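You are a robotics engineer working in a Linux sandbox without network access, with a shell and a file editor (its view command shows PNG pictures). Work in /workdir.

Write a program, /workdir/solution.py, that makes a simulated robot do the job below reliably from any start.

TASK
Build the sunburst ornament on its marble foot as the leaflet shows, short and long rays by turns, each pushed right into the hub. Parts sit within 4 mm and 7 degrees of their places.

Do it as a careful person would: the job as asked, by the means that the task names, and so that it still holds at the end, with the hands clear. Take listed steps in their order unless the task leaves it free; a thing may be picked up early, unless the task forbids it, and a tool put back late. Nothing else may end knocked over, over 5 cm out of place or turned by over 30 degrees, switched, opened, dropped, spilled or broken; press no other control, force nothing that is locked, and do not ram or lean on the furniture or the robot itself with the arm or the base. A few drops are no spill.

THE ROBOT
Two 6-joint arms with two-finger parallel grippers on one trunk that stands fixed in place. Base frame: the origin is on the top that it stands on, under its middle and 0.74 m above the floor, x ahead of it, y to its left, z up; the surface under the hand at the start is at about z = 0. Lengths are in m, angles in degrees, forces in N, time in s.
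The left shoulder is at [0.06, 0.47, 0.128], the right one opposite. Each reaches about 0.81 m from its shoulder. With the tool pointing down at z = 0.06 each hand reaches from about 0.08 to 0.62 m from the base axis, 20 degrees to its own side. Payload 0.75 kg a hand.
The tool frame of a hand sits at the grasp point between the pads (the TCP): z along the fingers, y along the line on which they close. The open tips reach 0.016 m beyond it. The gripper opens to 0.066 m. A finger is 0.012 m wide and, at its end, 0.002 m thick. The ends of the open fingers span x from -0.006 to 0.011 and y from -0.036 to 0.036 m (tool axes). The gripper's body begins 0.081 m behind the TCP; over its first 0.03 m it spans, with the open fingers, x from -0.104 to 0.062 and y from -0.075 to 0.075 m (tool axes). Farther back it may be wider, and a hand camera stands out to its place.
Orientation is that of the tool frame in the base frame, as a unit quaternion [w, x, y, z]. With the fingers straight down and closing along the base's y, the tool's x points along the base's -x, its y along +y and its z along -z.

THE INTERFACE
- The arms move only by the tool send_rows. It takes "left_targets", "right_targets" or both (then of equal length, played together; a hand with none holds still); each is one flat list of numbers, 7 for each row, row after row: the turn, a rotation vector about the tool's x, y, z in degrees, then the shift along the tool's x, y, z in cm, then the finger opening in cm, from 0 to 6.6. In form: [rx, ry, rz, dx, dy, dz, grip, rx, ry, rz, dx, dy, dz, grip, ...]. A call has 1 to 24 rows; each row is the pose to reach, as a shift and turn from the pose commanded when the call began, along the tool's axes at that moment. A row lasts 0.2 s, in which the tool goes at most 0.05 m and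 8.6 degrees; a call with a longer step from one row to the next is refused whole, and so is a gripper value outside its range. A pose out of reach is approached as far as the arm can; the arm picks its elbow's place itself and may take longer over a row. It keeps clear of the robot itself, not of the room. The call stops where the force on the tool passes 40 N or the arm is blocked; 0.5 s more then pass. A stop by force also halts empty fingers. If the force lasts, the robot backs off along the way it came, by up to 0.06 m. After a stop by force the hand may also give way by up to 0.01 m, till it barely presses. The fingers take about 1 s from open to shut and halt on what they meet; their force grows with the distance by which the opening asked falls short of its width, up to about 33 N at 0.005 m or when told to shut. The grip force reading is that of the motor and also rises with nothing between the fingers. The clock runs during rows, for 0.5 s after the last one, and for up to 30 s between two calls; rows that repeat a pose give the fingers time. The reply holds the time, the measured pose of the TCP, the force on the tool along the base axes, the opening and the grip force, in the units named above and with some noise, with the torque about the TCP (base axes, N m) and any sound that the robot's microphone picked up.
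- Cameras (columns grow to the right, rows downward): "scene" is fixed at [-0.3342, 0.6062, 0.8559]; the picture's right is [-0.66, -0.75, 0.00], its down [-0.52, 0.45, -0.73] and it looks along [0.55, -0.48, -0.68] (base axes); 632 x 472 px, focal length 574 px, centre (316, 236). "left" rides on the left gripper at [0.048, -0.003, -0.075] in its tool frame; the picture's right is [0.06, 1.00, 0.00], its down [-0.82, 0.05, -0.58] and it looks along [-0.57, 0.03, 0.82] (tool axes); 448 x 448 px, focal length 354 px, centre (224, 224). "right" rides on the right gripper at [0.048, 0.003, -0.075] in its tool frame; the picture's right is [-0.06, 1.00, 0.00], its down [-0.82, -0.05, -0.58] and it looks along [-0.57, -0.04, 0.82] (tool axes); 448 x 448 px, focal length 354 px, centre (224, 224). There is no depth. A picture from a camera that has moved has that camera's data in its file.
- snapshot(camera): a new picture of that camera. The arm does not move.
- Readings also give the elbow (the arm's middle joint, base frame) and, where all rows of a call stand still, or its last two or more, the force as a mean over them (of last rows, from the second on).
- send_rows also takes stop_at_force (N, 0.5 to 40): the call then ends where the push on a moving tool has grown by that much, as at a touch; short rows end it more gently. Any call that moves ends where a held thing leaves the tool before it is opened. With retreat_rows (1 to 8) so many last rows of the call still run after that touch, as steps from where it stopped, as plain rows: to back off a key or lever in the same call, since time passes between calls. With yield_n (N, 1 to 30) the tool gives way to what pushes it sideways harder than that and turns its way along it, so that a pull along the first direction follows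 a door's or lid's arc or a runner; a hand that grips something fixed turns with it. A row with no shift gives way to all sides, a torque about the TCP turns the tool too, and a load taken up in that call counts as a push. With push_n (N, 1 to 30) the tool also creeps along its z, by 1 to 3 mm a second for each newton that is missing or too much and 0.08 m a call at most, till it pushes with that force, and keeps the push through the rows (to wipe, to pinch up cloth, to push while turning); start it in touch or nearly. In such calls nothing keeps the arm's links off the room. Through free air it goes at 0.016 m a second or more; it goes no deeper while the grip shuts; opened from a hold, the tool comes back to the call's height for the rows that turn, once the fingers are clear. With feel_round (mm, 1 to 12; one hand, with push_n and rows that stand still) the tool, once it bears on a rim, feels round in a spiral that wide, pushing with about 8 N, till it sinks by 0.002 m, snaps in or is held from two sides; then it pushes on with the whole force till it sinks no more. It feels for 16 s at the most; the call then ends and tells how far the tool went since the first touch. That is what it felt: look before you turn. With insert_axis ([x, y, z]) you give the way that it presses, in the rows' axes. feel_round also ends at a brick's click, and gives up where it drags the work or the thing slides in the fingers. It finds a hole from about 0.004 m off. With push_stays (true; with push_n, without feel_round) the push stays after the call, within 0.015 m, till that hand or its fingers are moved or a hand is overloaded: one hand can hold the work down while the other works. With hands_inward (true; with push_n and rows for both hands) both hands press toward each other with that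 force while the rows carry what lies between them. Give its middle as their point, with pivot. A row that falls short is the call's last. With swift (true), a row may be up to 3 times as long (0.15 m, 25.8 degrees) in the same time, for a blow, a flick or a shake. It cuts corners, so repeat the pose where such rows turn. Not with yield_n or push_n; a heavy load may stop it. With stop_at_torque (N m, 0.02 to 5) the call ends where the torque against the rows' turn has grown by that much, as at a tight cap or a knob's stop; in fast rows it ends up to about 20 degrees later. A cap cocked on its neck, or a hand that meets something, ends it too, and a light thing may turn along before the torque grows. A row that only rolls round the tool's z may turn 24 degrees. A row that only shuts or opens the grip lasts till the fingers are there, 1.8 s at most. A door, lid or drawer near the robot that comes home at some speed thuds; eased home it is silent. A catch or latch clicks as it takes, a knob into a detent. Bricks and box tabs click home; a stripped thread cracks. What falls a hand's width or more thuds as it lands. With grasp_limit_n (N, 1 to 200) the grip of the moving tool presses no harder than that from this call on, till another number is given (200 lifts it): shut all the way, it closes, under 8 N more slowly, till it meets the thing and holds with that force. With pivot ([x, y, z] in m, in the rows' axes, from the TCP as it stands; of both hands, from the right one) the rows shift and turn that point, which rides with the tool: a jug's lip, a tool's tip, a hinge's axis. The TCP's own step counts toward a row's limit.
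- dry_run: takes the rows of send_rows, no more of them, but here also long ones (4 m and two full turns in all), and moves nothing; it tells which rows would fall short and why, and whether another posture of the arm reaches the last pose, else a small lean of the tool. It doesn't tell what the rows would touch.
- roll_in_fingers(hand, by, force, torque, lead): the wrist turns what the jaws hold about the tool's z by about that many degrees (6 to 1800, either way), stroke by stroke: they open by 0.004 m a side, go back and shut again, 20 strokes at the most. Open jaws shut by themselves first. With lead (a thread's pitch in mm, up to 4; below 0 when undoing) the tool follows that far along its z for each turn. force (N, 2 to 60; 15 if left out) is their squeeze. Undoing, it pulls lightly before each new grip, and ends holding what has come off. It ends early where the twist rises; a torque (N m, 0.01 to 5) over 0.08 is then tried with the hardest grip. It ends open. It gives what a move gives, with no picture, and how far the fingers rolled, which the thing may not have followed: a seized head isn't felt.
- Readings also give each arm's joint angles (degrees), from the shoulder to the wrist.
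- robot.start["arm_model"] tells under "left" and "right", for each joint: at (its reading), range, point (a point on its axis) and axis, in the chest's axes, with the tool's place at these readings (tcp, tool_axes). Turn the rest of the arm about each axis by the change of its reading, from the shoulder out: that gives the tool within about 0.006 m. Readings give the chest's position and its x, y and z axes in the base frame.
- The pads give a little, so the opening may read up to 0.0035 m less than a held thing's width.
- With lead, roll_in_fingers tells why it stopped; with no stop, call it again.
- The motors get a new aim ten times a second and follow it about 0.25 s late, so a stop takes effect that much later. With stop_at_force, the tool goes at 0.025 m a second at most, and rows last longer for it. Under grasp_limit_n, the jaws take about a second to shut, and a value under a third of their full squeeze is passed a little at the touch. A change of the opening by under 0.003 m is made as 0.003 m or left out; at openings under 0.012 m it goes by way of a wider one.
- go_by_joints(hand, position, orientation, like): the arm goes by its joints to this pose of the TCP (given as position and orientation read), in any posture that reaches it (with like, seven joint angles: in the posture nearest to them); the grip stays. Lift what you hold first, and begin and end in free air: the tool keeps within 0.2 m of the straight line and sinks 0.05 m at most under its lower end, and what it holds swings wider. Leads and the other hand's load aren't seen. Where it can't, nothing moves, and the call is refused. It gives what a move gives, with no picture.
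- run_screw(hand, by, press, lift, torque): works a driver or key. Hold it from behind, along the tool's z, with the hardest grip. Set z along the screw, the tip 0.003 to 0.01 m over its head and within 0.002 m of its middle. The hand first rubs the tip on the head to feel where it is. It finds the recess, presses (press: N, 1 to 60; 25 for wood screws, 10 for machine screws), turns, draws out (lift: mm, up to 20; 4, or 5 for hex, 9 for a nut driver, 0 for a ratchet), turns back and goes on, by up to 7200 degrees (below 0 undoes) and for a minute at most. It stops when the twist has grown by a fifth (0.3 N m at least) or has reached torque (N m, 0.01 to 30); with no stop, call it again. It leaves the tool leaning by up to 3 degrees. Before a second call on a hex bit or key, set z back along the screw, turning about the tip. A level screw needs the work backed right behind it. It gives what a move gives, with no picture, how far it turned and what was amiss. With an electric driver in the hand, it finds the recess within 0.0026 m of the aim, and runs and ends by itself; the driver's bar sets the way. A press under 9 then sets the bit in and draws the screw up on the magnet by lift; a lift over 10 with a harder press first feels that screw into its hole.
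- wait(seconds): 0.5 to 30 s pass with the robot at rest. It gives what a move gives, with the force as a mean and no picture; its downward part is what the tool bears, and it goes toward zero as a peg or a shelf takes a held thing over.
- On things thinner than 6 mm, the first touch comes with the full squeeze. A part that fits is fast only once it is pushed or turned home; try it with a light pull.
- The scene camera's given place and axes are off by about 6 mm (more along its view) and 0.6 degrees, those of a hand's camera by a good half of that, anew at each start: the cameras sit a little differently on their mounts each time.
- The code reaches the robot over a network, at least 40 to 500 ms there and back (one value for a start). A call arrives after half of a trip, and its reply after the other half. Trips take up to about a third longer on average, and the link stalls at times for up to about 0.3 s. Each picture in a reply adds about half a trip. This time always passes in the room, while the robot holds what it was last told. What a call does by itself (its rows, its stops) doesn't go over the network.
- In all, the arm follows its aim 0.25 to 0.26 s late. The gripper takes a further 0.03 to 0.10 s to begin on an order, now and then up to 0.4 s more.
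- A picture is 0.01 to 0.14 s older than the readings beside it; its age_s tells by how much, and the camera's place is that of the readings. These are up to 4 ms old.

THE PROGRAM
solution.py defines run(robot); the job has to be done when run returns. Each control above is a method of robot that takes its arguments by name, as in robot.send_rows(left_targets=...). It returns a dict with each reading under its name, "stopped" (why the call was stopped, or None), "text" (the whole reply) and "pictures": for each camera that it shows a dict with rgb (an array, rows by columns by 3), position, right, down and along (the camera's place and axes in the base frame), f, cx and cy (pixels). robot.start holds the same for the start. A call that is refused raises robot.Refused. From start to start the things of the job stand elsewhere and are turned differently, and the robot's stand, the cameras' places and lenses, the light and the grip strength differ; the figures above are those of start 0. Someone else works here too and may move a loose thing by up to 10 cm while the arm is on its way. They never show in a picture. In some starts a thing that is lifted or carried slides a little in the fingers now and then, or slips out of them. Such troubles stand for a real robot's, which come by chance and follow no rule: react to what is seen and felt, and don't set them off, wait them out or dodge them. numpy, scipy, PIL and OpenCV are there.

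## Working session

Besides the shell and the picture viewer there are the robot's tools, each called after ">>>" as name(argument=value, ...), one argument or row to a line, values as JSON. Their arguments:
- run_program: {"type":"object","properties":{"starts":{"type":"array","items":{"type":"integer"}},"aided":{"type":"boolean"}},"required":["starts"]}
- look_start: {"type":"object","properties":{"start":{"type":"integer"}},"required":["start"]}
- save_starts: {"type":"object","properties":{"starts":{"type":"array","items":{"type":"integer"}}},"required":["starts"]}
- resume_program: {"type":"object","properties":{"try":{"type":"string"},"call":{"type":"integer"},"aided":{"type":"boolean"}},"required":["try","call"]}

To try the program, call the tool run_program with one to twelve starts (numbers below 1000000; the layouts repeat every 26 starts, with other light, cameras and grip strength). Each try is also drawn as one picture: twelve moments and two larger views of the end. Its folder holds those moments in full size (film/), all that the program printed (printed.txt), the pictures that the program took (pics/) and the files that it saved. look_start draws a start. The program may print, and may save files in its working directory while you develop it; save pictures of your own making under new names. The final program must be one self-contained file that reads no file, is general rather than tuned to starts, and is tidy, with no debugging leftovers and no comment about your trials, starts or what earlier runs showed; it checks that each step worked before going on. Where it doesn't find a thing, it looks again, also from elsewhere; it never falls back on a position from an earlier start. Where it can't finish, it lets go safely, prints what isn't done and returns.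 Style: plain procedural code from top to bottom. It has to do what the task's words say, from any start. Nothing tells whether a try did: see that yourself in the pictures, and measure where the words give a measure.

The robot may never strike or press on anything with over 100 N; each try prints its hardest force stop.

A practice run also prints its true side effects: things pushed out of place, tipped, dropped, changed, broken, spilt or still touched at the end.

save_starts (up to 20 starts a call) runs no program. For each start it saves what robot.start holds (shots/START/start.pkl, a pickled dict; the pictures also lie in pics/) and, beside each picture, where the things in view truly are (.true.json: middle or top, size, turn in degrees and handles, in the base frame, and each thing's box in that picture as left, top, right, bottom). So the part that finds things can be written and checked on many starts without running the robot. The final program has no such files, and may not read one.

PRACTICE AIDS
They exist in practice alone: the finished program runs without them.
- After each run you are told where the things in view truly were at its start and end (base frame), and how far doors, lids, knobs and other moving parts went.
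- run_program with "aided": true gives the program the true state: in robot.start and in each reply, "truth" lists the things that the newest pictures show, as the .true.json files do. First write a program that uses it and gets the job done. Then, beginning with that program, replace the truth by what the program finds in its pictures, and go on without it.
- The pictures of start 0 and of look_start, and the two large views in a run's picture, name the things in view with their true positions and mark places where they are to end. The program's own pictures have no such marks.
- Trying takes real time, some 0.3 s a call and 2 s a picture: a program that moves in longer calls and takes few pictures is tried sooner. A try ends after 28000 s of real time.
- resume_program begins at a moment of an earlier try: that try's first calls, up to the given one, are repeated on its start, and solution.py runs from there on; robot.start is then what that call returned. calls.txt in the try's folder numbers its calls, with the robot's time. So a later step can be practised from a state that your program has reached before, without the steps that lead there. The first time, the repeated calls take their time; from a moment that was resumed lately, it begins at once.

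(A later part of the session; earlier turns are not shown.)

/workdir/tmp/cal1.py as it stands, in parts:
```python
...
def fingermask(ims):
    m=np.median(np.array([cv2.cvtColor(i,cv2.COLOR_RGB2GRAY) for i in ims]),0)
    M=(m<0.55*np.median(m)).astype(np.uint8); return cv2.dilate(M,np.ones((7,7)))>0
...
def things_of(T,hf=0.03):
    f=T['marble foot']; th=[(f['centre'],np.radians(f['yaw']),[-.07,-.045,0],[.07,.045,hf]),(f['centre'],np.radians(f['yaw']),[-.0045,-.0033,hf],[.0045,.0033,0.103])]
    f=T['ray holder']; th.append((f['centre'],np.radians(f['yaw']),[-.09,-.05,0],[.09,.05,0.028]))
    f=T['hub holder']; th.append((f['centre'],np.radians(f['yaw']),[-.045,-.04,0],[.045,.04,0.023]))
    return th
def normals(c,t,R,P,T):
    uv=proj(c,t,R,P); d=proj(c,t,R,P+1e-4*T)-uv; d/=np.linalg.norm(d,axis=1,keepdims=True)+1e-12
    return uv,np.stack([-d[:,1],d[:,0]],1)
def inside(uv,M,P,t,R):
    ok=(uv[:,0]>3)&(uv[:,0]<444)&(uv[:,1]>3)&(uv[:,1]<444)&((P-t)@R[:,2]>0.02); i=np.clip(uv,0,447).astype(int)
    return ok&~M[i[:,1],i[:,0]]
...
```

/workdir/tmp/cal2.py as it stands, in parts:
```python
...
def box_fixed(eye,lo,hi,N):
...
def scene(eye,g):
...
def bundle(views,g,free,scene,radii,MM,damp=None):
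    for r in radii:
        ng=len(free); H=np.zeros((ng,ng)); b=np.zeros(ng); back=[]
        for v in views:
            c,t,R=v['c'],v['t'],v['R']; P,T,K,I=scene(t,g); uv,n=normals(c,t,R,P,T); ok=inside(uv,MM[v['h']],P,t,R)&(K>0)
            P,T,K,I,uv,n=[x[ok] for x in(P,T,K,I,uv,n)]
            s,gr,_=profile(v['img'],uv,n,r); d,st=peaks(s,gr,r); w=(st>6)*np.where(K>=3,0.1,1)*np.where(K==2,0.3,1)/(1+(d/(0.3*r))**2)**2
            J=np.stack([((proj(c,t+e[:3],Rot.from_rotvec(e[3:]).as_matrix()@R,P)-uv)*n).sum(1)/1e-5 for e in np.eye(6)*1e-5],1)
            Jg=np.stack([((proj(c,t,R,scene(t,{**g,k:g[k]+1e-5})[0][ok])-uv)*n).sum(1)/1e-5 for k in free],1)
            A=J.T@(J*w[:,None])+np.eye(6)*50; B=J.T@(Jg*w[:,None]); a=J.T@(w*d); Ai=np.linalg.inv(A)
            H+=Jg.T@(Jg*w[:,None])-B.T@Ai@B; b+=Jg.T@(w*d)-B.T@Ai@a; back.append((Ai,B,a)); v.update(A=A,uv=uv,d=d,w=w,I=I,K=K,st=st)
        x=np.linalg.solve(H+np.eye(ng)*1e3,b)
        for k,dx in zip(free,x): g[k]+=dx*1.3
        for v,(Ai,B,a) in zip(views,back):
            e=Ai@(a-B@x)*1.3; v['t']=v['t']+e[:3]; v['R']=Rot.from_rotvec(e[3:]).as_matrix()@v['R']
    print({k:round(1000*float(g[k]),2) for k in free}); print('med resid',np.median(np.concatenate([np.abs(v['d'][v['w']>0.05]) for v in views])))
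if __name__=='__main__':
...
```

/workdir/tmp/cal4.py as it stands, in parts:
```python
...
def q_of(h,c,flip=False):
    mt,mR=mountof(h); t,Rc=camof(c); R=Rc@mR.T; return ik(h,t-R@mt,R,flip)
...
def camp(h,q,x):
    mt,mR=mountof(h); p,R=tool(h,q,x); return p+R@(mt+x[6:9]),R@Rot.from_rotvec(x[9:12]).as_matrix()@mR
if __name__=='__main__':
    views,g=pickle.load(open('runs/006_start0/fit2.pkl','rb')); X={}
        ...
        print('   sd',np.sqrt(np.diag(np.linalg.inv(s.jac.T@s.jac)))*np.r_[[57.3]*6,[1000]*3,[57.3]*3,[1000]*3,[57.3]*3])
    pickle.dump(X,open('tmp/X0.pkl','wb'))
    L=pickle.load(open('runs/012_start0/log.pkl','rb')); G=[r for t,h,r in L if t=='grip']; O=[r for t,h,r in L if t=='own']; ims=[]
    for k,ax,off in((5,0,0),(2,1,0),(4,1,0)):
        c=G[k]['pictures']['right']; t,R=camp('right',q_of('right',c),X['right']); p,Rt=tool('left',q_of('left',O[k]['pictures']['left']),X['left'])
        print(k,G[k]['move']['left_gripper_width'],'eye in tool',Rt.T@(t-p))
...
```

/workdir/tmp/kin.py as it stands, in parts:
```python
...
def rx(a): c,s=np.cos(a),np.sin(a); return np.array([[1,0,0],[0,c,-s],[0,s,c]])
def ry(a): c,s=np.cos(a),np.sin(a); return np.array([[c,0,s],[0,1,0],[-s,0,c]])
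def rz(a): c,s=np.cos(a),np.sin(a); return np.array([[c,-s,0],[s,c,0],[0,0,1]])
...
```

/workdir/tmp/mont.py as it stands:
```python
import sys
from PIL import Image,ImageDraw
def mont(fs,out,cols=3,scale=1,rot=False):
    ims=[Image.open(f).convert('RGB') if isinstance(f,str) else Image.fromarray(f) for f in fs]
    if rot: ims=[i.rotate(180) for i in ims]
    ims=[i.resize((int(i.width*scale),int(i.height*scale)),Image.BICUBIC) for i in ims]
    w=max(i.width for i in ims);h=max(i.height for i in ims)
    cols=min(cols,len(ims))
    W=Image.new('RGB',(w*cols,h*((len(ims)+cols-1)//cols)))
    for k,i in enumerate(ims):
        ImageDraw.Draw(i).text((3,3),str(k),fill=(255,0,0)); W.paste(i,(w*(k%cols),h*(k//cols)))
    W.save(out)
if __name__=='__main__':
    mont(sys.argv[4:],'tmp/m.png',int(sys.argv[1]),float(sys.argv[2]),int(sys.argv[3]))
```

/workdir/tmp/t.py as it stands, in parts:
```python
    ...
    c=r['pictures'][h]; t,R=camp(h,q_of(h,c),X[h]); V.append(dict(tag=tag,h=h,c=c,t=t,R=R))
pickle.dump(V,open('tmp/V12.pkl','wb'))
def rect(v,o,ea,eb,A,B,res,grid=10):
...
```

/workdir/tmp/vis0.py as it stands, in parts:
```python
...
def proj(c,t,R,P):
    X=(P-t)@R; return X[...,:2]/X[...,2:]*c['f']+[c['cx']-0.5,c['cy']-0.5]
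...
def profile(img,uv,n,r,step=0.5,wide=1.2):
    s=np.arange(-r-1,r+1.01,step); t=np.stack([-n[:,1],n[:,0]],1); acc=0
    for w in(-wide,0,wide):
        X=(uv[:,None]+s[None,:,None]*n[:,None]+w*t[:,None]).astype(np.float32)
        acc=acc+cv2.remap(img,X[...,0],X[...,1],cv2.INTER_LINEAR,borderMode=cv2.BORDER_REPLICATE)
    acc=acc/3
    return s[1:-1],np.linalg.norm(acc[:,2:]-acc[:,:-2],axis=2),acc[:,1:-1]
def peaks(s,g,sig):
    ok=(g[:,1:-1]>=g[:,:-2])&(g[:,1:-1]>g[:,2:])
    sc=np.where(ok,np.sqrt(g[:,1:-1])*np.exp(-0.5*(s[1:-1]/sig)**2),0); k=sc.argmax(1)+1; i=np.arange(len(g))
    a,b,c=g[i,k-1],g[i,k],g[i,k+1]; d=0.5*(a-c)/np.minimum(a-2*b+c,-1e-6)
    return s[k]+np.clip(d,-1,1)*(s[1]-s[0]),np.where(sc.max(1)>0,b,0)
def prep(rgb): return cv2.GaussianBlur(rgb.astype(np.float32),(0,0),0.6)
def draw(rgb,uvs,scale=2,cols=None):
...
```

View /workdir/tmp/m.png

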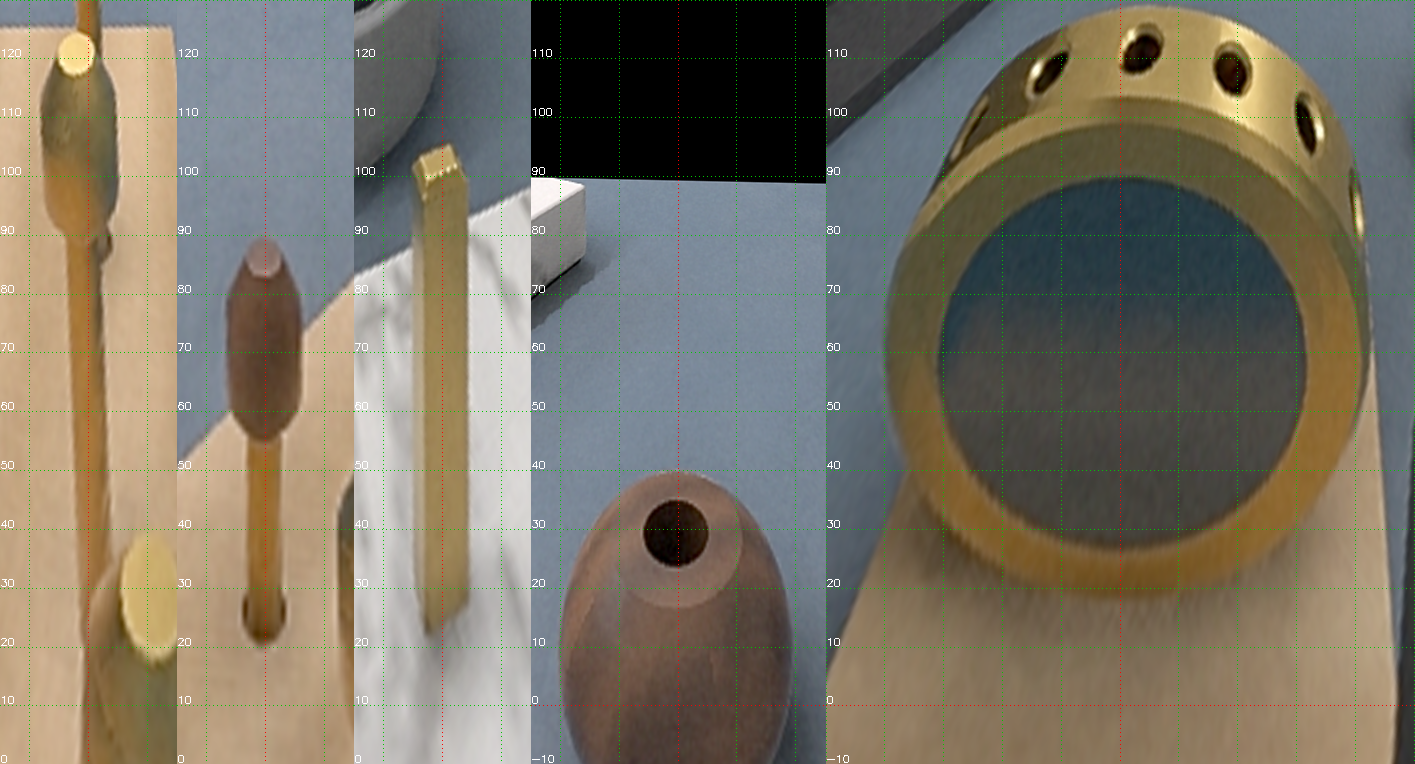

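```bash
cd /workdir; cat > tmp/geo.py <<'E'
import sys; sys.path.insert(0,'tmp')
from cal4 import *
from cal2 import box_fixed
def lathe(eye,prof,nc=24,nl=4,crease=True):
    prof=np.array(prof,float); d=np.diff(prof,axis=0); n=np.stack([d[:,1],-d[:,0]],1); n/=np.linalg.norm(n,axis=1,keepdims=True)
    rho,phi=np.hypot(*eye[:2]),np.arctan2(eye[1],eye[0]); P=[];T=[];K=[]
    a=phi+(np.arange(nc)+0.5)*2*np.pi/nc
    front=n[:,:1]*(rho*np.cos(a-phi)-prof[:-1,:1])+n[:,1:]*(eye[2]-prof[:-1,1:])>0
    for i in range(1,len(prof)-1):
        P.append(np.stack([prof[i,0]*np.cos(a),prof[i,0]*np.sin(a),0*a+prof[i,1]],1)); T.append(np.stack([-np.sin(a),np.cos(a),0*a],1))
        k=front[i-1]*1+front[i]; K.append(k*((k==1)|(crease&(n[i-1]@n[i]<0.8))))
    for i in range(len(d)):
        if abs(n[i,0])<0.05: continue
        cs=(prof[i,0]-n[i,1]*(eye[2]-prof[i,1])/n[i,0])/rho; m=nl[i] if np.ndim(nl) else nl; s=((np.arange(m)+0.5)/m)[:,None]; rz_=prof[i]+s*d[i]
        for sg in(-1,1):
            b=phi+sg*np.arccos(np.clip(cs,-1,1)); e=np.array([np.cos(b),np.sin(b),0])
            P.append(rz_[:,:1]*e+rz_[:,1:]*[0,0,1]); T.append(np.tile((d[i,0]*e+[0,0,d[i,1]])/np.linalg.norm(d[i]),(m,1))); K.append(np.full(m,int(abs(cs)<1)))
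    return np.vstack(P),np.vstack(T),np.concatenate(K)
def circle(c,u,v,r,n): a=((np.arange(n)+0.5)*2*np.pi/n)[:,None]; return c+r*(np.cos(a)*u+np.sin(a)*v),-np.sin(a)*u+np.cos(a)*v
def cat(L): return [np.concatenate(x) for x in zip(*L)]
def put(f,eye,R,c,tag):
    P,T,K=f(R.T@(eye-c)); return P@R.T+c,T@R.T,K,np.full(len(K),tag)
def hub(eye,g):
    R,b,t=g['R'],g['bev'],g['th']; M=rx(np.pi/2)
    P,T,K=lathe(M.T@eye,[(0,-t),(R-b,-t),(R,-t+g['bev2']),(R,t-g['bev2']),(R-b,t),(0,t)],72,[1,1,5,1,1]); P,T=P@M.T,T@M.T; out=[(P,T,K*(P[:,2]>-0.03))]
    s=np.sign(eye[1]); P,T=circle(np.array([0,s*g['gt'],0]),np.eye(3)[0],np.eye(3)[2],g['gr'],60); out.append((P,T,np.full(60,int(abs(eye[1])>0.03))))
    for k in range(-3,4):
        a=np.sign(k)*g.get(f'a{abs(k)}',0); e=np.array([np.sin(a),0,np.cos(a)]); v=eye-e*R; cs=v@e/np.linalg.norm(v)
        P,T=circle(e*g['hd'],np.cross([0,1,0],e),np.eye(3)[1],g['hr'],16); out.append((P,T,np.full(16,int(cs>0.72))))
    return cat(out)
def hubscene(eye,g):
    R=rz(g['ha']); c=np.array([g['hx'],g['hy'],0])
    return cat([put(lambda e:hub(e,g),eye,rz(g['ua'])@ry(g['ut']),np.array([g['ux'],g['uy'],g['uz']]),0),put(lambda e:box_fixed(e,[-g['hl'],-g['hw'],0],[g['hl'],g['hw'],g['hh']],(20,20,4)),eye,R,c,1)])
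def ray(eye,g,L):
    h=lathe(eye,[(0,-g['z3']),(g['rs'],-g['z3']),(g['rh'],-g['z2']),(g['rh'],-g['z1']),(g['rt'],0),(0,0)],20,5); h[2][:20]=0
    s=lathe(eye,[(g['rs'],-L+0.03),(g['rs'],-0.04)],4,12)
    return cat([h,s])
def rayscene(eye,g):
    return cat([put(lambda e:ray(e,g,[.08,.115][k%2]),eye,Rot.from_rotvec([g[f'u{k}'],g[f'v{k}'],0]).as_matrix(),np.array([g[f'x{k}'],g[f'y{k}'],g[f'top{k%2}']]),k) for k in range(7)]+
      [put(lambda e:box_fixed(e,[-g['rl'],-g['rw'],0],[g['rl'],g['rw'],g['rH']],(40,26,4)),eye,rz(g['ra']),np.array([g['rx'],g['ry'],0]),7)])
def bead(eye,g):
    d=np.linalg.norm(eye); a=eye/d; u=np.cross(a,[0,0,1]); u/=np.linalg.norm(u); r=g['r']
    P,T=circle(a*r*r/d,u,np.cross(a,u),r*np.sqrt(1-(r/d)**2),48); o=[(P,T,(np.abs(P[:,2])<g['h']-0.001)*1)]
    P,T=circle(np.array([0,0,g['h']]),np.eye(3)[0],np.eye(3)[1],g['b'],24); o.append((P,T,np.ones(24,int)))
    return cat(o)
def beadscene(eye,g): return put(lambda e:bead(e,g),eye,np.eye(3),np.array([g['x'],g['y'],g['z']]),0)
def footscene(eye,g):
    c=np.array([g['x'],g['y'],0]); o=[put(lambda e:box_fixed(e,[-g['fw'],-g['fl'],g['fb']],[g['fw'],g['fl'],g['hf']],(26,40,8)),eye,np.eye(3),c,0)]
    P,T,K,I=put(lambda e:box_fixed(e,[-g['px'],-g['py'],g['hf']],[g['px'],g['py'],g['ps']],(3,3,25)),eye,np.eye(3),c,1); o.append((P,T,K*(K==1)*(T[:,2]>0),I))
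    P,T,K,I=put(lambda e:box_fixed(e,[-g['tx'],-g['ty'],0],[g['tx'],g['ty'],g['pt']],(5,5,1)),eye,np.eye(3),c,1); o.append((P,T,K*(T[:,2]==0)*(P[:,2]>0.05)>0,I))
    return cat(o)
def gfit(V,g,free,scene,MM,radii=(5,4,4,3,3,2,2,2,1.5,1.5,1.5,1.5)):
    for v in V: v['img']=prep(v['c']['rgb']); v['e']=np.zeros(6)
    P0=np.diag(1/np.r_[[0.0002]*3,[0.0005]*3]**2)*0.3**2*4
    for r in radii:
        ng=len(free); H=np.zeros((ng,ng)); b=np.zeros(ng); back=[]
        for v in V:
            c=v['c']; t=v['t']+v['e'][:3]; R=Rot.from_rotvec(v['e'][3:]).as_matrix()@v['R']; P,T,K,I=scene(t,g); uv,n=normals(c,t,R,P,T); ok=inside(uv,MM[v['h']],P,t,R)&(K>0)
            P,T,K,I,uv,n=[x[ok] for x in(P,T,K,I,uv,n)]
            s,gr,_=profile(v['img'],uv,n,r,wide=0.7); d,st=peaks(s,gr,r); w=(st>6)*np.where(K>=3,0.02,1)*np.where(K==2,0.3,1)/(1+(d/(0.35*r))**2)**2
            J=np.stack([((proj(c,t+e[:3],Rot.from_rotvec(e[3:]).as_matrix()@R,P)-uv)*n).sum(1)/1e-5 for e in np.eye(6)*1e-5],1)
            Jg=np.stack([((proj(c,t,R,scene(t,{**g,k:g[k]+1e-5})[0][ok])-uv)*n).sum(1)/1e-5 for k in free],1)
            A=J.T@(J*w[:,None])+P0; B=J.T@(Jg*w[:,None]); a=J.T@(w*d)-P0@v['e']; Ai=np.linalg.inv(A)
            H+=Jg.T@(Jg*w[:,None])-B.T@Ai@B; b+=Jg.T@(w*d)-B.T@Ai@a; back.append((Ai,B,a)); v.update(uv=uv,d=d,w=w,n=n,K=K)
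        x=np.linalg.solve(H+np.eye(ng)*1e3,b)
        for k,dx in zip(free,x): g[k]+=dx*1.2
        for v,(Ai,B,a) in zip(V,back): v['e']=v['e']+Ai@(a-B@x)
    print({k:round(1000*float(g[k]),2) for k in free}); print('  med resid',np.median(np.concatenate([np.abs(v['d'][v['w']>0.05]) for v in V])),'view shift',np.std([v['e'][:3] for v in V],0)*1000)
    return [draw(v['c']['rgb'],[v['uv'][v['w']>0.15],v['uv'][v['w']<=0.15]],3)[372:972,372:972] for v in V]
if __name__=='__main__':
    V=pickle.load(open('tmp/V12.pkl','rb')); X=pickle.load(open('tmp/X0.pkl','rb')); V6=[]
    for tag,h,r in pickle.load(open('runs/006_start0/log.pkl','rb')):
        c=r['pictures'][h]; t,R=camp(h,q_of(h,c),X[h]); V6.append(dict(tag='cal',h=h,c=c,t=t,R=R))
    MM={h:fingermask([v['c']['rgb'] for v in V6 if v['h']==h]) for h in('left','right')}
    for v in V+V6: v['t']=v['t']+[0,0,0.0027]
    sel=lambda t:[v for v in V if v['tag']==t]
    def near(p,n): return sorted([v for v in V+V6 if np.all(np.abs(proj(v['c'],v['t'],v['R'],np.array(p))-224)<190) and (p-v['t'])@v['R'][:,2]>0],key=lambda v:np.linalg.norm(v['t']-p))[:n]
    g=dict(R=.042,bev=.0018,bev2=.0018,th=.009,gt=.009,gr=.0315,a1=.436,a2=.873,a3=1.309,hd=.041,hr=.003,ua=-2.1335,ut=0,ux=.0668,uy=.239,uz=.063,hx=.0668,hy=.239,ha=-2.1335,hl=.045,hw=.04,hh=.0216)
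    I=gfit(sel('hub'),g,list(g),hubscene,MM)[3:5]
    g=dict(rs=.0027,rh=.0065,rt=.003,z1=.009,z2=.022,z3=.028,top0=.089,top1=.124,rx=.2357,ry=-.2842,ra=-1.0717,rl=.09,rw=.05,rH=.0285)
    for k,p in enumerate([(.181,-.237),(.237,-.234),(.202,-.276),(.256,-.271),(.223,-.315),(.281,-.309),(.244,-.353)]): g.update({f'x{k}':p[0],f'y{k}':p[1]-0.001,f'u{k}':0,f'v{k}':0})
    I+=gfit(sel('rays'),g,list(g),rayscene,MM,(7,6,5,4,4,3,3,2,2,2,1.5,1.5))[3:5]
    for k in range(7): p=np.array([g[f'x{k}'],g[f'y{k}'],0])+Rot.from_rotvec([g[f'u{k}'],g[f'v{k}'],0]).apply([0,0,g['rH']-g[f'top{k%2}']])-[g['rx'],g['ry'],0]; print(k,1000*rz(g['ra']).T@p)
    g=dict(r=.0195,h=.016,b=.0055,x=.284,y=-.04,z=.016); I+=gfit(near([.284,-.04,.016],12),g,list(g),beadscene,MM)[:1]
    g=dict(r=.014,h=.0107,b=.0055,x=-.032,y=.209,z=.0107); gfit(near([-.032,.209,.016],12),g,list(g),beadscene,MM)
    g=dict(x=.14,y=0,fw=.045,fl=.07,fb=.002,hf=.0315,px=.003,py=.004,ps=.103,tx=.002,ty=.003,pt=.105); I+=gfit(sel('post')+V6[::3],g,[k for k in g if k!='ps'],footscene,MM)[:1]
    mont(I,'tmp/m.png',3,0.9)
E
time python3 tmp/geo.py
```

```text
{'R': 42.01, 'bev': 1.97, 'bev2': 1.97, 'th': 9.02, 'gt': 9.23, 'gr': 31.31, 'a1': 415.98, 'a2': 836.8, 'a3': 1309.0, 'hd': 40.93, 'hr': 3.34, 'ua': -2135.07, 'ut': 3.53, 'ux': 66.99, 'uy': 238.19, 'uz': 62.48, 'hx': 67.12, 'hy': 238.19, 'ha': -2135.45, 'hl': 44.93, 'hw': 39.91, 'hh': 22.04}
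  med resid 0.15852585434913635 view shift [0.08 0.11 0.13]
{'rs': 2.88, 'rh': 6.41, 'rt': 3.02, 'z1': 8.13, 'z2': 22.09, 'z3': 28.67, 'top0': 88.66, 'top1': 123.89, 'rx': 235.16, 'ry': -283.02, 'ra': -1072.14, 'rl': 90.33, 'rw': 50.23, 'rH': 28.46, 'x0': 180.46, 'y0': -237.21, 'u0': -0.18, 'v0': -0.14, 'x1': 236.39, 'y1': -236.56, 'u1': 41.81, 'v1': -4.57, 'x2': 201.57, 'y2': -275.97, 'u2': -1.6, 'v2': -0.09, 'x3': 254.2, 'y3': -272.08, 'u3': 12.62, 'v3': -33.66, 'x4': 222.68, 'y4': -314.75, 'u4': -2.18, 'v4': 0.18, 'x5': 283.33, 'y5': -308.4, 'u5': -8.29, 'v5': 36.56, 'x6': 243.77, 'y6': -353.59, 'u6': -0.85, 'v6': -2.16}
  med resid 0.10021249204874039 view shift [0.12 0.18 0.12]
0 [-66.38 -26.13 -60.2 ]
1 [-43.52  25.59 -95.34]
2 [-22.17 -26.16 -60.2 ]
3 [ -0.03  25.35 -95.36]
4 [ 22.01 -26.21 -60.2 ]
5 [ 44.35  26.73 -95.36]
6 [ 66.2 -26.1 -60.2]
{'r': 18.98, 'h': 15.65, 'b': 5.43, 'x': 284.1, 'y': -40.59, 'z': 17.17}
  med resid 0.16699525713920593 view shift [0.12 0.09 0.08]
{'r': 14.12, 'h': 10.7, 'b': 5.3, 'x': -32.16, 'y': 208.06, 'z': 9.69}
  med resid 0.07178706675767899 view shift [0.11 0.1  0.1 ]
{'x': 139.94, 'y': 0.01, 'fw': 44.9, 'fl': 70.0, 'fb': 2.34, 'hf': 31.49, 'px': 2.98, 'py': 3.94, 'tx': 1.76, 'ty': 2.75, 'pt': 105.09}
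  med resid 0.11598838120698929 view shift [0.12 0.18 0.2 ]
real	1m5.727s
user	1m12.833s
sys	0m7.990s
```

View /workdir/tmp/m.png

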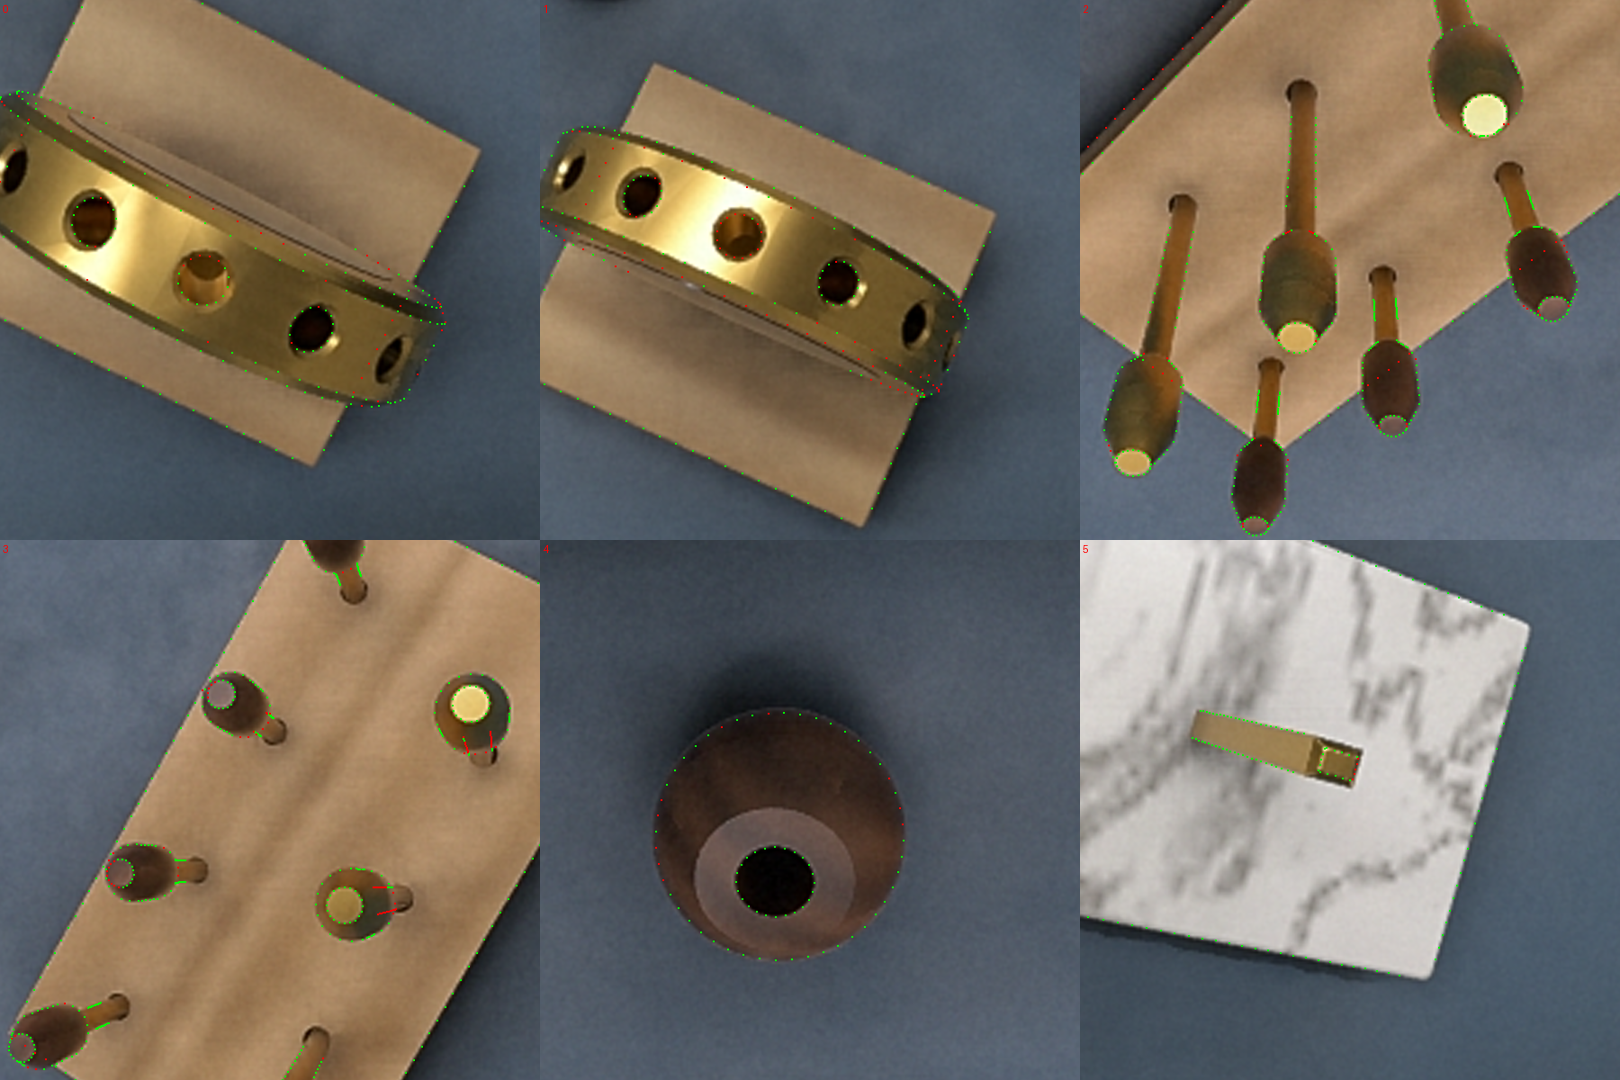

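```bash
cd /workdir; mkdir -p src
cat > src/p1_shapes.py <<'E'
"""Builds the sunburst ornament: two beads and the hub on the foot's post, then the rays.

The hand cameras fit the parts' known outlines; the same fits calibrate both arms as the
job goes on. Every move is planned in joint space against a model of the bench.
"""
from types import SimpleNamespace

import cv2
import numpy as np
from scipy.spatial import ConvexHull
from scipy.spatial.transform import Rotation

MM, DEG = 0.001, np.pi / 180
X, Y, Z = np.eye(3)
HANDS = ("left", "right")
SIDE = {"left": 1, "right": -1}
OTHER = {"left": "right", "right": "left"}
rng = np.random.default_rng(0)


class Failed(Exception):
    """A step did not work; the message says which."""


# ---------------------------------------------------------------- poses (4 x 4, stackable)

def shift(offset):
    offset = np.asarray(offset, float)
    pose = np.tile(np.eye(4), offset.shape[:-1] + (1, 1))
    pose[..., :3, 3] = offset
    return pose


def turn(axis, angle):
    """A turn about the x, y or z axis (0, 1, 2)."""
    pose = np.tile(np.eye(4), np.shape(angle) + (1, 1))
    i, j = (axis + 1) % 3, (axis + 2) % 3
    pose[..., i, i] = pose[..., j, j] = np.cos(angle)
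    pose[..., j, i] = np.sin(angle)
    pose[..., i, j] = -np.sin(angle)
    return pose


def inverse(pose):
    out = pose.copy()
    out[..., :3, :3] = np.swapaxes(pose[..., :3, :3], -1, -2)
    out[..., :3, 3:] = -out[..., :3, :3] @ pose[..., :3, 3:]
    return out


def carry(pose, points):
    return points @ np.swapaxes(pose[..., :3, :3], -1, -2) + pose[..., None, :3, 3]


def from_twist(twist):
    """The pose for a rotation vector followed by a shift."""
    pose = shift(twist[..., 3:])
    pose[..., :3, :3] = Rotation.from_rotvec(twist[..., :3]).as_matrix()
    return pose


def to_twist(pose):
    return np.concatenate([Rotation.from_matrix(pose[..., :3, :3]).as_rotvec(), pose[..., :3, 3]], -1)


def adjoint(pose):
    """Takes a small twist from the pose's own axes to its parent's."""
    rot = pose[:3, :3]
    return np.block([[rot, np.zeros((3, 3))], [np.cross(pose[:3, 3], rot.T).T, rot]])


def unit(v):
    return v / (np.linalg.norm(v, axis=-1, keepdims=True) + 1e-12)


def aimed(origin, z_axis, x_hint):
    """Poses at origin with the given z axis, and x as near to the hint as can be."""
    z_axis = unit(z_axis)
    y_axis = unit(np.cross(z_axis, x_hint))
    pose = shift(origin)
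    pose[..., :3, :3] = np.stack([np.cross(y_axis, z_axis), y_axis, z_axis], -1)
    return pose


# ---------------------------------------------------------------- the arms

UPPER_ARM, FOREARM, WRIST_TO_TCP = np.array([0.0596, 0, 0.3]), 0.3, 0.1997
JOINT_AXES = (2, 1, 1, 0, 1, 0)
SHOULDER = {hand: shift([0.06, 0.47 * SIDE[hand], 0.128]) for hand in HANDS}
CAMERA = {hand: turn(2, -3.465 * DEG * SIDE[hand]) @ shift([0.048, 0, -0.075])
          @ turn(1, -35.13 * DEG) @ turn(2, 90 * DEG) for hand in HANDS}
# The robot stops its first joint short of its own base; the wrist is kept bent one way.
JOINT_LOW = {"left": np.array([-76.2, -100, 22, -170, 14, -170]) * DEG,
             "right": np.array([-60, -100, 22, -170, 14, -170]) * DEG}
JOINT_HIGH = {"left": np.array([60, 67, 172, 170, 122, 170]) * DEG,
              "right": np.array([76.2, 67, 172, 170, 122, 170]) * DEG}


def link_poses(shoulder, q):
    """The pose after each of the six joints, and last the tool's."""
    offsets = (0 * X, 0 * X, UPPER_ARM, FOREARM * X, 0 * X, 0 * X)
    angles = q - 90 * DEG * np.eye(6)[2]
    poses = [shoulder]
    for k in range(6):
        poses.append(poses[-1] @ shift(offsets[k]) @ turn(JOINT_AXES[k], angles[..., k]))
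    return poses[1:] + [poses[-1] @ shift(WRIST_TO_TCP * X) @ turn(1, 90 * DEG)]


def joint_angles(shoulder, tool):
    """The joint angles that give these tool poses, NaN where they are too far away."""
    tool = inverse(shoulder) @ tool
    x, y, z = np.moveaxis(tool[..., :3, 3] - WRIST_TO_TCP * tool[..., :3, 2], -1, 0)
    out, upper = np.hypot(x, y), np.linalg.norm(UPPER_ARM)
    far = np.hypot(out, z)
    cosine = (upper ** 2 + far ** 2 - FOREARM ** 2) / (2 * upper * far)
    rise = np.arctan2(z, out) + np.arccos(np.where(np.abs(cosine) < 1, cosine, np.nan))
    waist, lean = np.arctan2(y, x), np.arctan2(UPPER_ARM[2], UPPER_ARM[0]) - rise
    pitch = -np.arctan2(z - upper * np.sin(rise), out - upper * np.cos(rise))
    wrist = inverse(turn(2, waist) @ turn(1, pitch)) @ tool @ turn(1, -90 * DEG)
    return np.stack([waist, lean, pitch - lean + 90 * DEG,
                     np.arctan2(wrist[..., 1, 0], -wrist[..., 2, 0]),
                     np.arccos(np.clip(wrist[..., 0, 0], -1, 1)),
                     np.arctan2(wrist[..., 0, 1], wrist[..., 0, 2])], -1)


def joint_twists(shoulder, q):
    """Columns: the twist of the tool, in its own axes, for each joint."""
    poses = link_poses(shoulder, q)
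    return np.stack([adjoint(inverse(poses[6]) @ poses[k])[:, JOINT_AXES[k]] for k in range(6)], 1)


# ---------------------------------------------------------------- solids and outlines

def solid(points):
    """A convex body as its bounding planes, with a ball that holds it."""
    planes = np.unique(ConvexHull(points).equations.round(6), axis=0)
    centre = (points.min(0) + points.max(0)) / 2
    return planes, centre, np.linalg.norm(points - centre, axis=1).max()


def placed(pose, body):
    planes, centre, reach = body
    return planes @ inverse(pose), pose[:3, :3] @ centre + pose[:3, 3], reach


def corners(low, high):
    return np.array([[x, y, z] for x in (low[0], high[0]) for y in (low[1], high[1]) for z in (low[2], high[2])])


def spun(profile, sides=12):
    """Points of a profile of (radius, height) turned about z."""
    angles = np.arange(sides) * 2 * np.pi / sides
    return np.array([[r * np.cos(a), r * np.sin(a), z] for r, z in profile for a in angles])


def balls_along(start, end, radius):
    """A row of balls (x, y, z, radius) that covers a rod."""
    count = 1 + int(np.ceil(np.linalg.norm(np.subtract(end, start)) / (1.1 * radius)))
    return np.column_stack([np.linspace(start, end, count), np.full(count, radius)])


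def edge(start, end, step, weight):
    """Outline rows (point, direction, weight) along a straight edge."""
    count = max(1, int(np.linalg.norm(end - start) / step))
    along = (np.arange(count)[:, None] + 0.5) / count
    return np.column_stack([start + along * (end - start), np.tile([*unit(end - start), weight], (count, 1))])


def ring(radius, height, step, weight=1.0):
    count = max(10, int(2 * np.pi * radius / step))
    angles = np.arange(count) * 2 * np.pi / count
    cos, sin, one = np.cos(angles), np.sin(angles), np.ones(count)
    return np.column_stack([radius * cos, radius * sin, height * one, -sin, cos, 0 * one, weight * one])


def moved(pose, rows):
    return np.column_stack([carry(pose, rows[:, :3]), rows[:, 3:6] @ pose[:3, :3].T, rows[:, 6]])


def box_outline(eye, box, step, crease=0.3):
    """The edges of a box that show from the eye, without the shaded ones at its bottom."""
    facing = [eye < box[0], eye > box[1]]
    rows = [np.zeros((0, 7))]
    for a, i, j in np.ndindex(3, 2, 2):
        b, c = (a + 1) % 3, (a + 2) % 3
        start, end = box[0].copy(), box[1].copy()
        start[[b, c]] = end[[b, c]] = box[i, b], box[j, c]
        faces = int(facing[i][b]) + int(facing[j][c])
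        if faces and end[2] > box[0, 2]:
            rows.append(edge(start, end, step, 1.0 if faces == 1 else crease))
    return np.vstack(rows)


def spun_outline(eye, profile, step, crease=0.3):
    """The outline of a convex profile turned about z."""
    normals = unit(np.diff(profile, axis=0)[:, ::-1] * [1, -1])
    off_axis, bearing = np.hypot(*eye[:2]) + 1e-9, np.arctan2(eye[1], eye[0])
    rows = [np.zeros((0, 7))]
    for k in range(1, len(normals)):
        circle = ring(*profile[k], step)
        outward = circle[:, :2] @ eye[:2] / profile[k, 0] - profile[k, 0]
        faces = sum(n[0] * outward + n[1] * (eye[2] - profile[k, 1]) > 0 for n in normals[k - 1:k + 1])
        sharp = normals[k - 1] @ normals[k] < 0.75
        circle[:, 6] = (faces == 1) + (faces == 2) * sharp * crease
        rows.append(circle)
    for (r0, z0), (r1, z1), normal in zip(profile, profile[1:], normals):
        cosine = (r0 - normal[1] * (eye[2] - z0) / normal[0]) / off_axis if normal[0] > 0.05 else 2
        for side in (-1, 1) if abs(cosine) < 1 else ():
            out = turn(2, bearing + side * np.arccos(cosine))[:3, 0]
            rows.append(edge(r0 * out + z0 * Z, r1 * out + z1 * Z, step, 1.0))
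    return np.vstack(rows)


# ---------------------------------------------------------------- the kit

FOOT_BOX = np.array([[-70, -45, 2], [70, 45, 31.6]]) * MM
POST_BOX = np.array([[-4, -3, 31.6], [4, 3, 103.6]]) * MM
POST_TOP, FOOT_TOP = 105 * MM, 32 * MM
BLOCKS = {"hub holder": np.array([[-45, -40, 0], [45, 40, 22.1]]) * MM,
          "ray holder": np.array([[-90.2, -50.2, 0], [90.2, 50.2, 28.5]]) * MM}
BEADS = {"large bead": (19.2 * MM, 15.9 * MM), "small bead": (14 * MM, 10.6 * MM)}  # radius, half height
BORE = 5.4 * MM
HUB_RADIUS, HUB_HALF, HUB_FLAT, HUB_GLASS = 42 * MM, 9 * MM, 40 * MM, 31.4 * MM
HUB_PROFILE = np.array([[0, -9], [40, -9], [42, -7], [42, 7], [40, 9], [0, 9]]) * MM
HUB_ON_HOLDER = shift([0, 0, 62.5 * MM])
SOCKET_PITCH, SOCKET_RADIUS, SOCKET_DEPTH = 24 * DEG, 3.35 * MM, 15 * MM
RAY_LENGTH = {"short ray": 80 * MM, "long ray": 115 * MM}
RAY_RADIUS, HEAD_LENGTH = 2.9 * MM, 28.7 * MM
HEAD_PROFILE = np.array([[2.9, -28.7], [6.4, -22], [6.4, -8], [3, 0], [0, 0]]) * MM
RAY_SLOTS = {"short ray": [np.array([x, -26, 8.8]) * MM for x in (-66, -22, 22, 66)],
             "long ray": [np.array([x, 26, 8.8]) * MM for x in (-44, 0, 44)]}
LEAFLET_FACE = np.array([[-210, -96, 0], [210, -96, 0], [210, 38, 265], [-210, 38, 265]]) * MM


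def kind_of(name):
    return name.rstrip(" 0123456789")


def shaft_profile(kind):
    neck = RAY_LENGTH[kind] - HEAD_LENGTH
    return np.array([[0, 0], [RAY_RADIUS - 0.8 * MM, 0], [RAY_RADIUS, 0.8 * MM], [RAY_RADIUS, neck]])


def outline(kind, eye):
    """The edges that a thing shows to an eye, both in its own axes. A ray's origin is its tip."""
    step = 0.009 * max(np.linalg.norm(eye), 0.1)
    if kind == "foot":
        rows = [box_outline(eye, FOOT_BOX, step), box_outline(eye, POST_BOX, step, 0)]
    elif kind in BLOCKS:
        rows = [box_outline(eye, BLOCKS[kind], step)]
    elif kind in BEADS:
        radius, half = BEADS[kind]
        far = np.linalg.norm(eye)
        rim = ring(radius * np.sqrt(1 - (radius / far) ** 2), radius ** 2 / far, step)
        rim = moved(aimed(0 * Z, eye, np.array([0.6, 0.7, 0.4])), rim)
        rows = [rim[np.abs(rim[:, 2]) < half - MM]]
        if abs(eye[2]) > half + 0.2 * far:
            rows.append(ring(BORE, np.sign(eye[2]) * half, 0.6 * step))
    elif kind == "hub":
        upright = turn(0, 90 * DEG)
        rim = moved(upright, spun_outline(eye @ upright[:3, :3], HUB_PROFILE, step, 0.15))
        rows = [rim[rim[:, 2] > 3 * MM - HUB_FLAT]]
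        if abs(eye[1]) > 0.3 * np.linalg.norm(eye):
            rows.append(moved(upright, ring(HUB_GLASS, -np.sign(eye[1]) * (HUB_HALF + 0.2 * MM), step)))
        for socket in turn(1, np.arange(-3, 4) * SOCKET_PITCH):
            if unit(eye - HUB_RADIUS * socket[:3, 2]) @ socket[:3, 2] > 0.7:
                rows.append(moved(socket, ring(SOCKET_RADIUS, HUB_RADIUS - MM, 0.7 * step)))
    else:
        rows = [spun_outline(eye, HEAD_PROFILE + [0, RAY_LENGTH[kind]], step),
                spun_outline(eye, shaft_profile(kind), step, 0)]
    rows = np.vstack(rows)
    return rows[rows[:, 6] > 0]


def bead_profile(radius, half):
    return [(np.sqrt(radius ** 2 - z ** 2), z) for z in np.linspace(-half, half, 5)]


def hub_points():
    points = carry(turn(0, 90 * DEG), spun(HUB_PROFILE[1:-1], 24))
    return np.maximum(points, [-1, -1, -HUB_FLAT])


SOLIDS = {
    "foot": [solid(corners(*FOOT_BOX)), solid(corners(POST_BOX[0], POST_BOX[1] + 1.4 * MM * Z))],
    "hub holder": [solid(corners(*BLOCKS["hub holder"])), solid(corners([-0.004, -0.003, 0], [0.004, 0.003, 0.038]))],
    "ray holder": [solid(corners(*BLOCKS["ray holder"]))],
    "leaflet": [solid(np.vstack([LEAFLET_FACE, LEAFLET_FACE[:2] * [1, -1, 1]]))],
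    "hub": [solid(hub_points())],
    **{kind: [solid(spun(bead_profile(*BEADS[kind])))] for kind in BEADS},
    **{kind: [solid(spun(HEAD_PROFILE[:-1] + [0, length], 8)), solid(spun(shaft_profile(kind)[1:], 8))]
       for kind, length in RAY_LENGTH.items()},
}
BALLS = {
    "hub": np.vstack([balls_along(0.033 * out, -0.033 * out, HUB_HALF + MM)
                      for out in turn(1, np.arange(8) * np.pi / 8)[:, :3, 0]]),
    **{kind: np.array([[0, 0, 0, BEADS[kind][0]]]) for kind in BEADS},
    **{kind: np.vstack([balls_along(0.004 * Z, (length - HEAD_LENGTH) * Z, 0.004),
                        balls_along((length - 0.022) * Z, (length - 0.007) * Z, 0.007)])
       for kind, length in RAY_LENGTH.items()},
}


# ---------------------------------------------------------------- the robot's shape

PAD_X = 3 * MM  # the fingers' middle lies this far along the tool's x
FINGER_LEVELS = np.array([[17, 4.8, 1.5], [-48, 29, 21], [-72, 21, 22]]) * MM  # z, half width, thickness
HAND_BOXES = np.array([[[-20, -76, -98], [38, 76, -72]], [[-38, -20, -135], [16, 20, -85]],
                       [[-115, -23, -138], [-60, 23, -94]], [[-62, -15, -133], [-38, 15, -112]]]) * MM
CAMERA_BALL = np.array([[55, 0, -82, 12]]) * MM


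def finger_points(opening, side):
    return np.array([[PAD_X + across * half, side * (opening / 2 + out * thick), z]
                     for z, half, thick in FINGER_LEVELS for across in (-1, 1) for out in (0, 1)])


def hand_balls(opening):
    """Balls that fill the gripper, in tool axes; those of its body are a little too large."""
    rows = [CAMERA_BALL + [0, 0, 0, 2 * MM], balls_along([-0.011, 0, -0.115], [0, 0, -0.2], 0.034)]
    rows += [balls_along([x, -0.066, -0.085], [x, 0.066, -0.085], 0.018) for x in (-0.009, 0.009, 0.027)]
    rows += [balls_along([-0.098, y, -0.111], [-0.05, y, -0.125], 0.022) for y in (-0.008, 0.008)]
    for z in np.array([15.5, 13, 10, 6, 1, -5, -13, -23, -35, -48, -62]) * MM:
        half, thick = (np.interp(-z, -FINGER_LEVELS[:, 0], FINGER_LEVELS[:, k]) for k in (1, 2))
        radius = max(0.58 * thick, 1.6 * MM)
        for y in np.array([-1, 1]) * (opening + thick) / 2:
            count = int(np.ceil(min(half / radius, 3))) + 1
            rows.append([[PAD_X + x, y, z, radius] for x in np.linspace(-1, 1, count) * (half - 0.8 * radius)])
    return np.vstack(rows)


def rod(start, end, radius):
    length = np.linalg.norm(np.subtract(end, start))
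    pose = aimed(np.array(start), np.subtract(end, start), np.array([0.3, 0.9, 0.1]))
    return placed(pose, solid(spun([(radius, 0), (radius, length)], 8)))


def fixtures():
    """The bench top, the mast between the arms and the arms' bases."""
    bodies = [solid(corners([-1, -1, -0.1], [1, 1, 0])), rod([0, 0, 0], [0, 0, 0.1], 0.052),
              rod([-0.01, 0, 0.1], [-0.23, 0, 0.6], 0.03)]
    for hand in HANDS:
        ground = shift(SHOULDER[hand][:3, 3] * [1, 1, 0])
        plate = np.vstack([spun([(0.11, 0), (0.11, 0.02), (0.062, 0.08)]), corners([-0.2, -0.055, 0], [0, 0.055, 0.06])])
        bodies += [placed(ground, solid(plate)), placed(ground, solid(spun([(0.062, 0), (0.062, 0.16)])))]
    return bodies


FIXTURES = fixtures()
E
cat > tmp/t.py <<'E'
import sys; sys.path.insert(0,'src'); sys.path.insert(0,'tmp')
from p1_shapes import *
import pickle,os,json
from mont import mont
np.set_printoptions(precision=3,suppress=True,linewidth=170)
E={h:[] for h in HANDS}; PT=[]
def cp(c):
    T=shift(c['position']); T[:3,:3]=Rotation.from_matrix(np.stack([c['right'],c['down'],c['along']],1)).as_matrix(); return T
for s in os.listdir('shots'):
    d=pickle.load(open(f'shots/{s}/start.pkl','rb'))
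    for h in HANDS:
        a=np.radians(np.array(d['arm_model'][h]['at']))[[0,1,3,4,5,6]]
        if h=='left': a[[0,3,5]]*=-1
        T=link_poses(SHOULDER[h],a)[6]; E[h].append(np.r_[to_twist(inverse(T@CAMERA[h])@cp(d['pictures'][h])),T[:3,:3].T@(d[h+'_position']-T[:3,3])]); PT.append(np.abs(d['arm_model'][h]['point'][1]))
        assert np.allclose(joint_angles(SHOULDER[h],T),a)
for h in HANDS: e=np.array(E[h])*np.r_[[57.3]*3,[1000]*6]; print(h,e.mean(0),e.std(0))
print(np.unique(PT,axis=0))
ims=[]
for s in(7,13,6,20):
    d=pickle.load(open(f'shots/{s}/start.pkl','rb')); c=d['pictures']['scene']; im=cv2.resize(c['rgb'],None,fx=1.25,fy=1.25); C=inverse(cp(c))
    def poly(P,col=(0,255,0)):
        Q=carry(C,P); uv=(Q[:,:2]/Q[:,2:]*c['f']+[c['cx'],c['cy']])*1.25; cv2.polylines(im,[cv2.convexHull(uv.astype(np.int32))],True,col)
    poly(spun([(0.052,0),(0.052,0.1)])); poly(np.vstack([spun([(0.03,0)])+[-0.01,0,0.1],spun([(0.03,0)])+[-0.23,0,0.6]]))
    for y in(-.47,.47): poly(np.vstack([spun([(0.11, 0), (0.11, 0.02), (0.062, 0.08)]), corners([-0.2, -0.055, 0], [0, 0.055, 0.06])])+[0.06,y,0]); poly(spun([(0.062,0),(0.062,0.16)])+[0.06,y,0])
    t=[t for t in json.load(open(f'shots/{s}/pics/000_scene.true.json'))['things'] if t['name']=='leaflet'][0]; T=shift([*t['centre'][:2],0])@turn(2,t['yaw']*DEG)
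    poly(carry(T,LEAFLET_FACE),(255,0,0)); poly(carry(T,corners([-.21,-.096,0],[.21,.096,0])),(255,255,0)); ims.append(im)
mont(ims,'tmp/m.png',2,1)
E
python3 tmp/t.py
```

```text
left [-0.023  0.018 -0.009  0.034 -0.029 -0.058 -0.034  0.005 -0.019] [0.042 0.06  0.05  0.493 0.443 0.327 0.111 0.129 0.109]
right [-0.019  0.011  0.01  -0.012 -0.413  0.504 -0.063 -0.018 -0.003] [0.043 0.057 0.05  0.205 0.193 0.142 0.109 0.07  0.099]
[[0.06 0.47 0.  ]]
```

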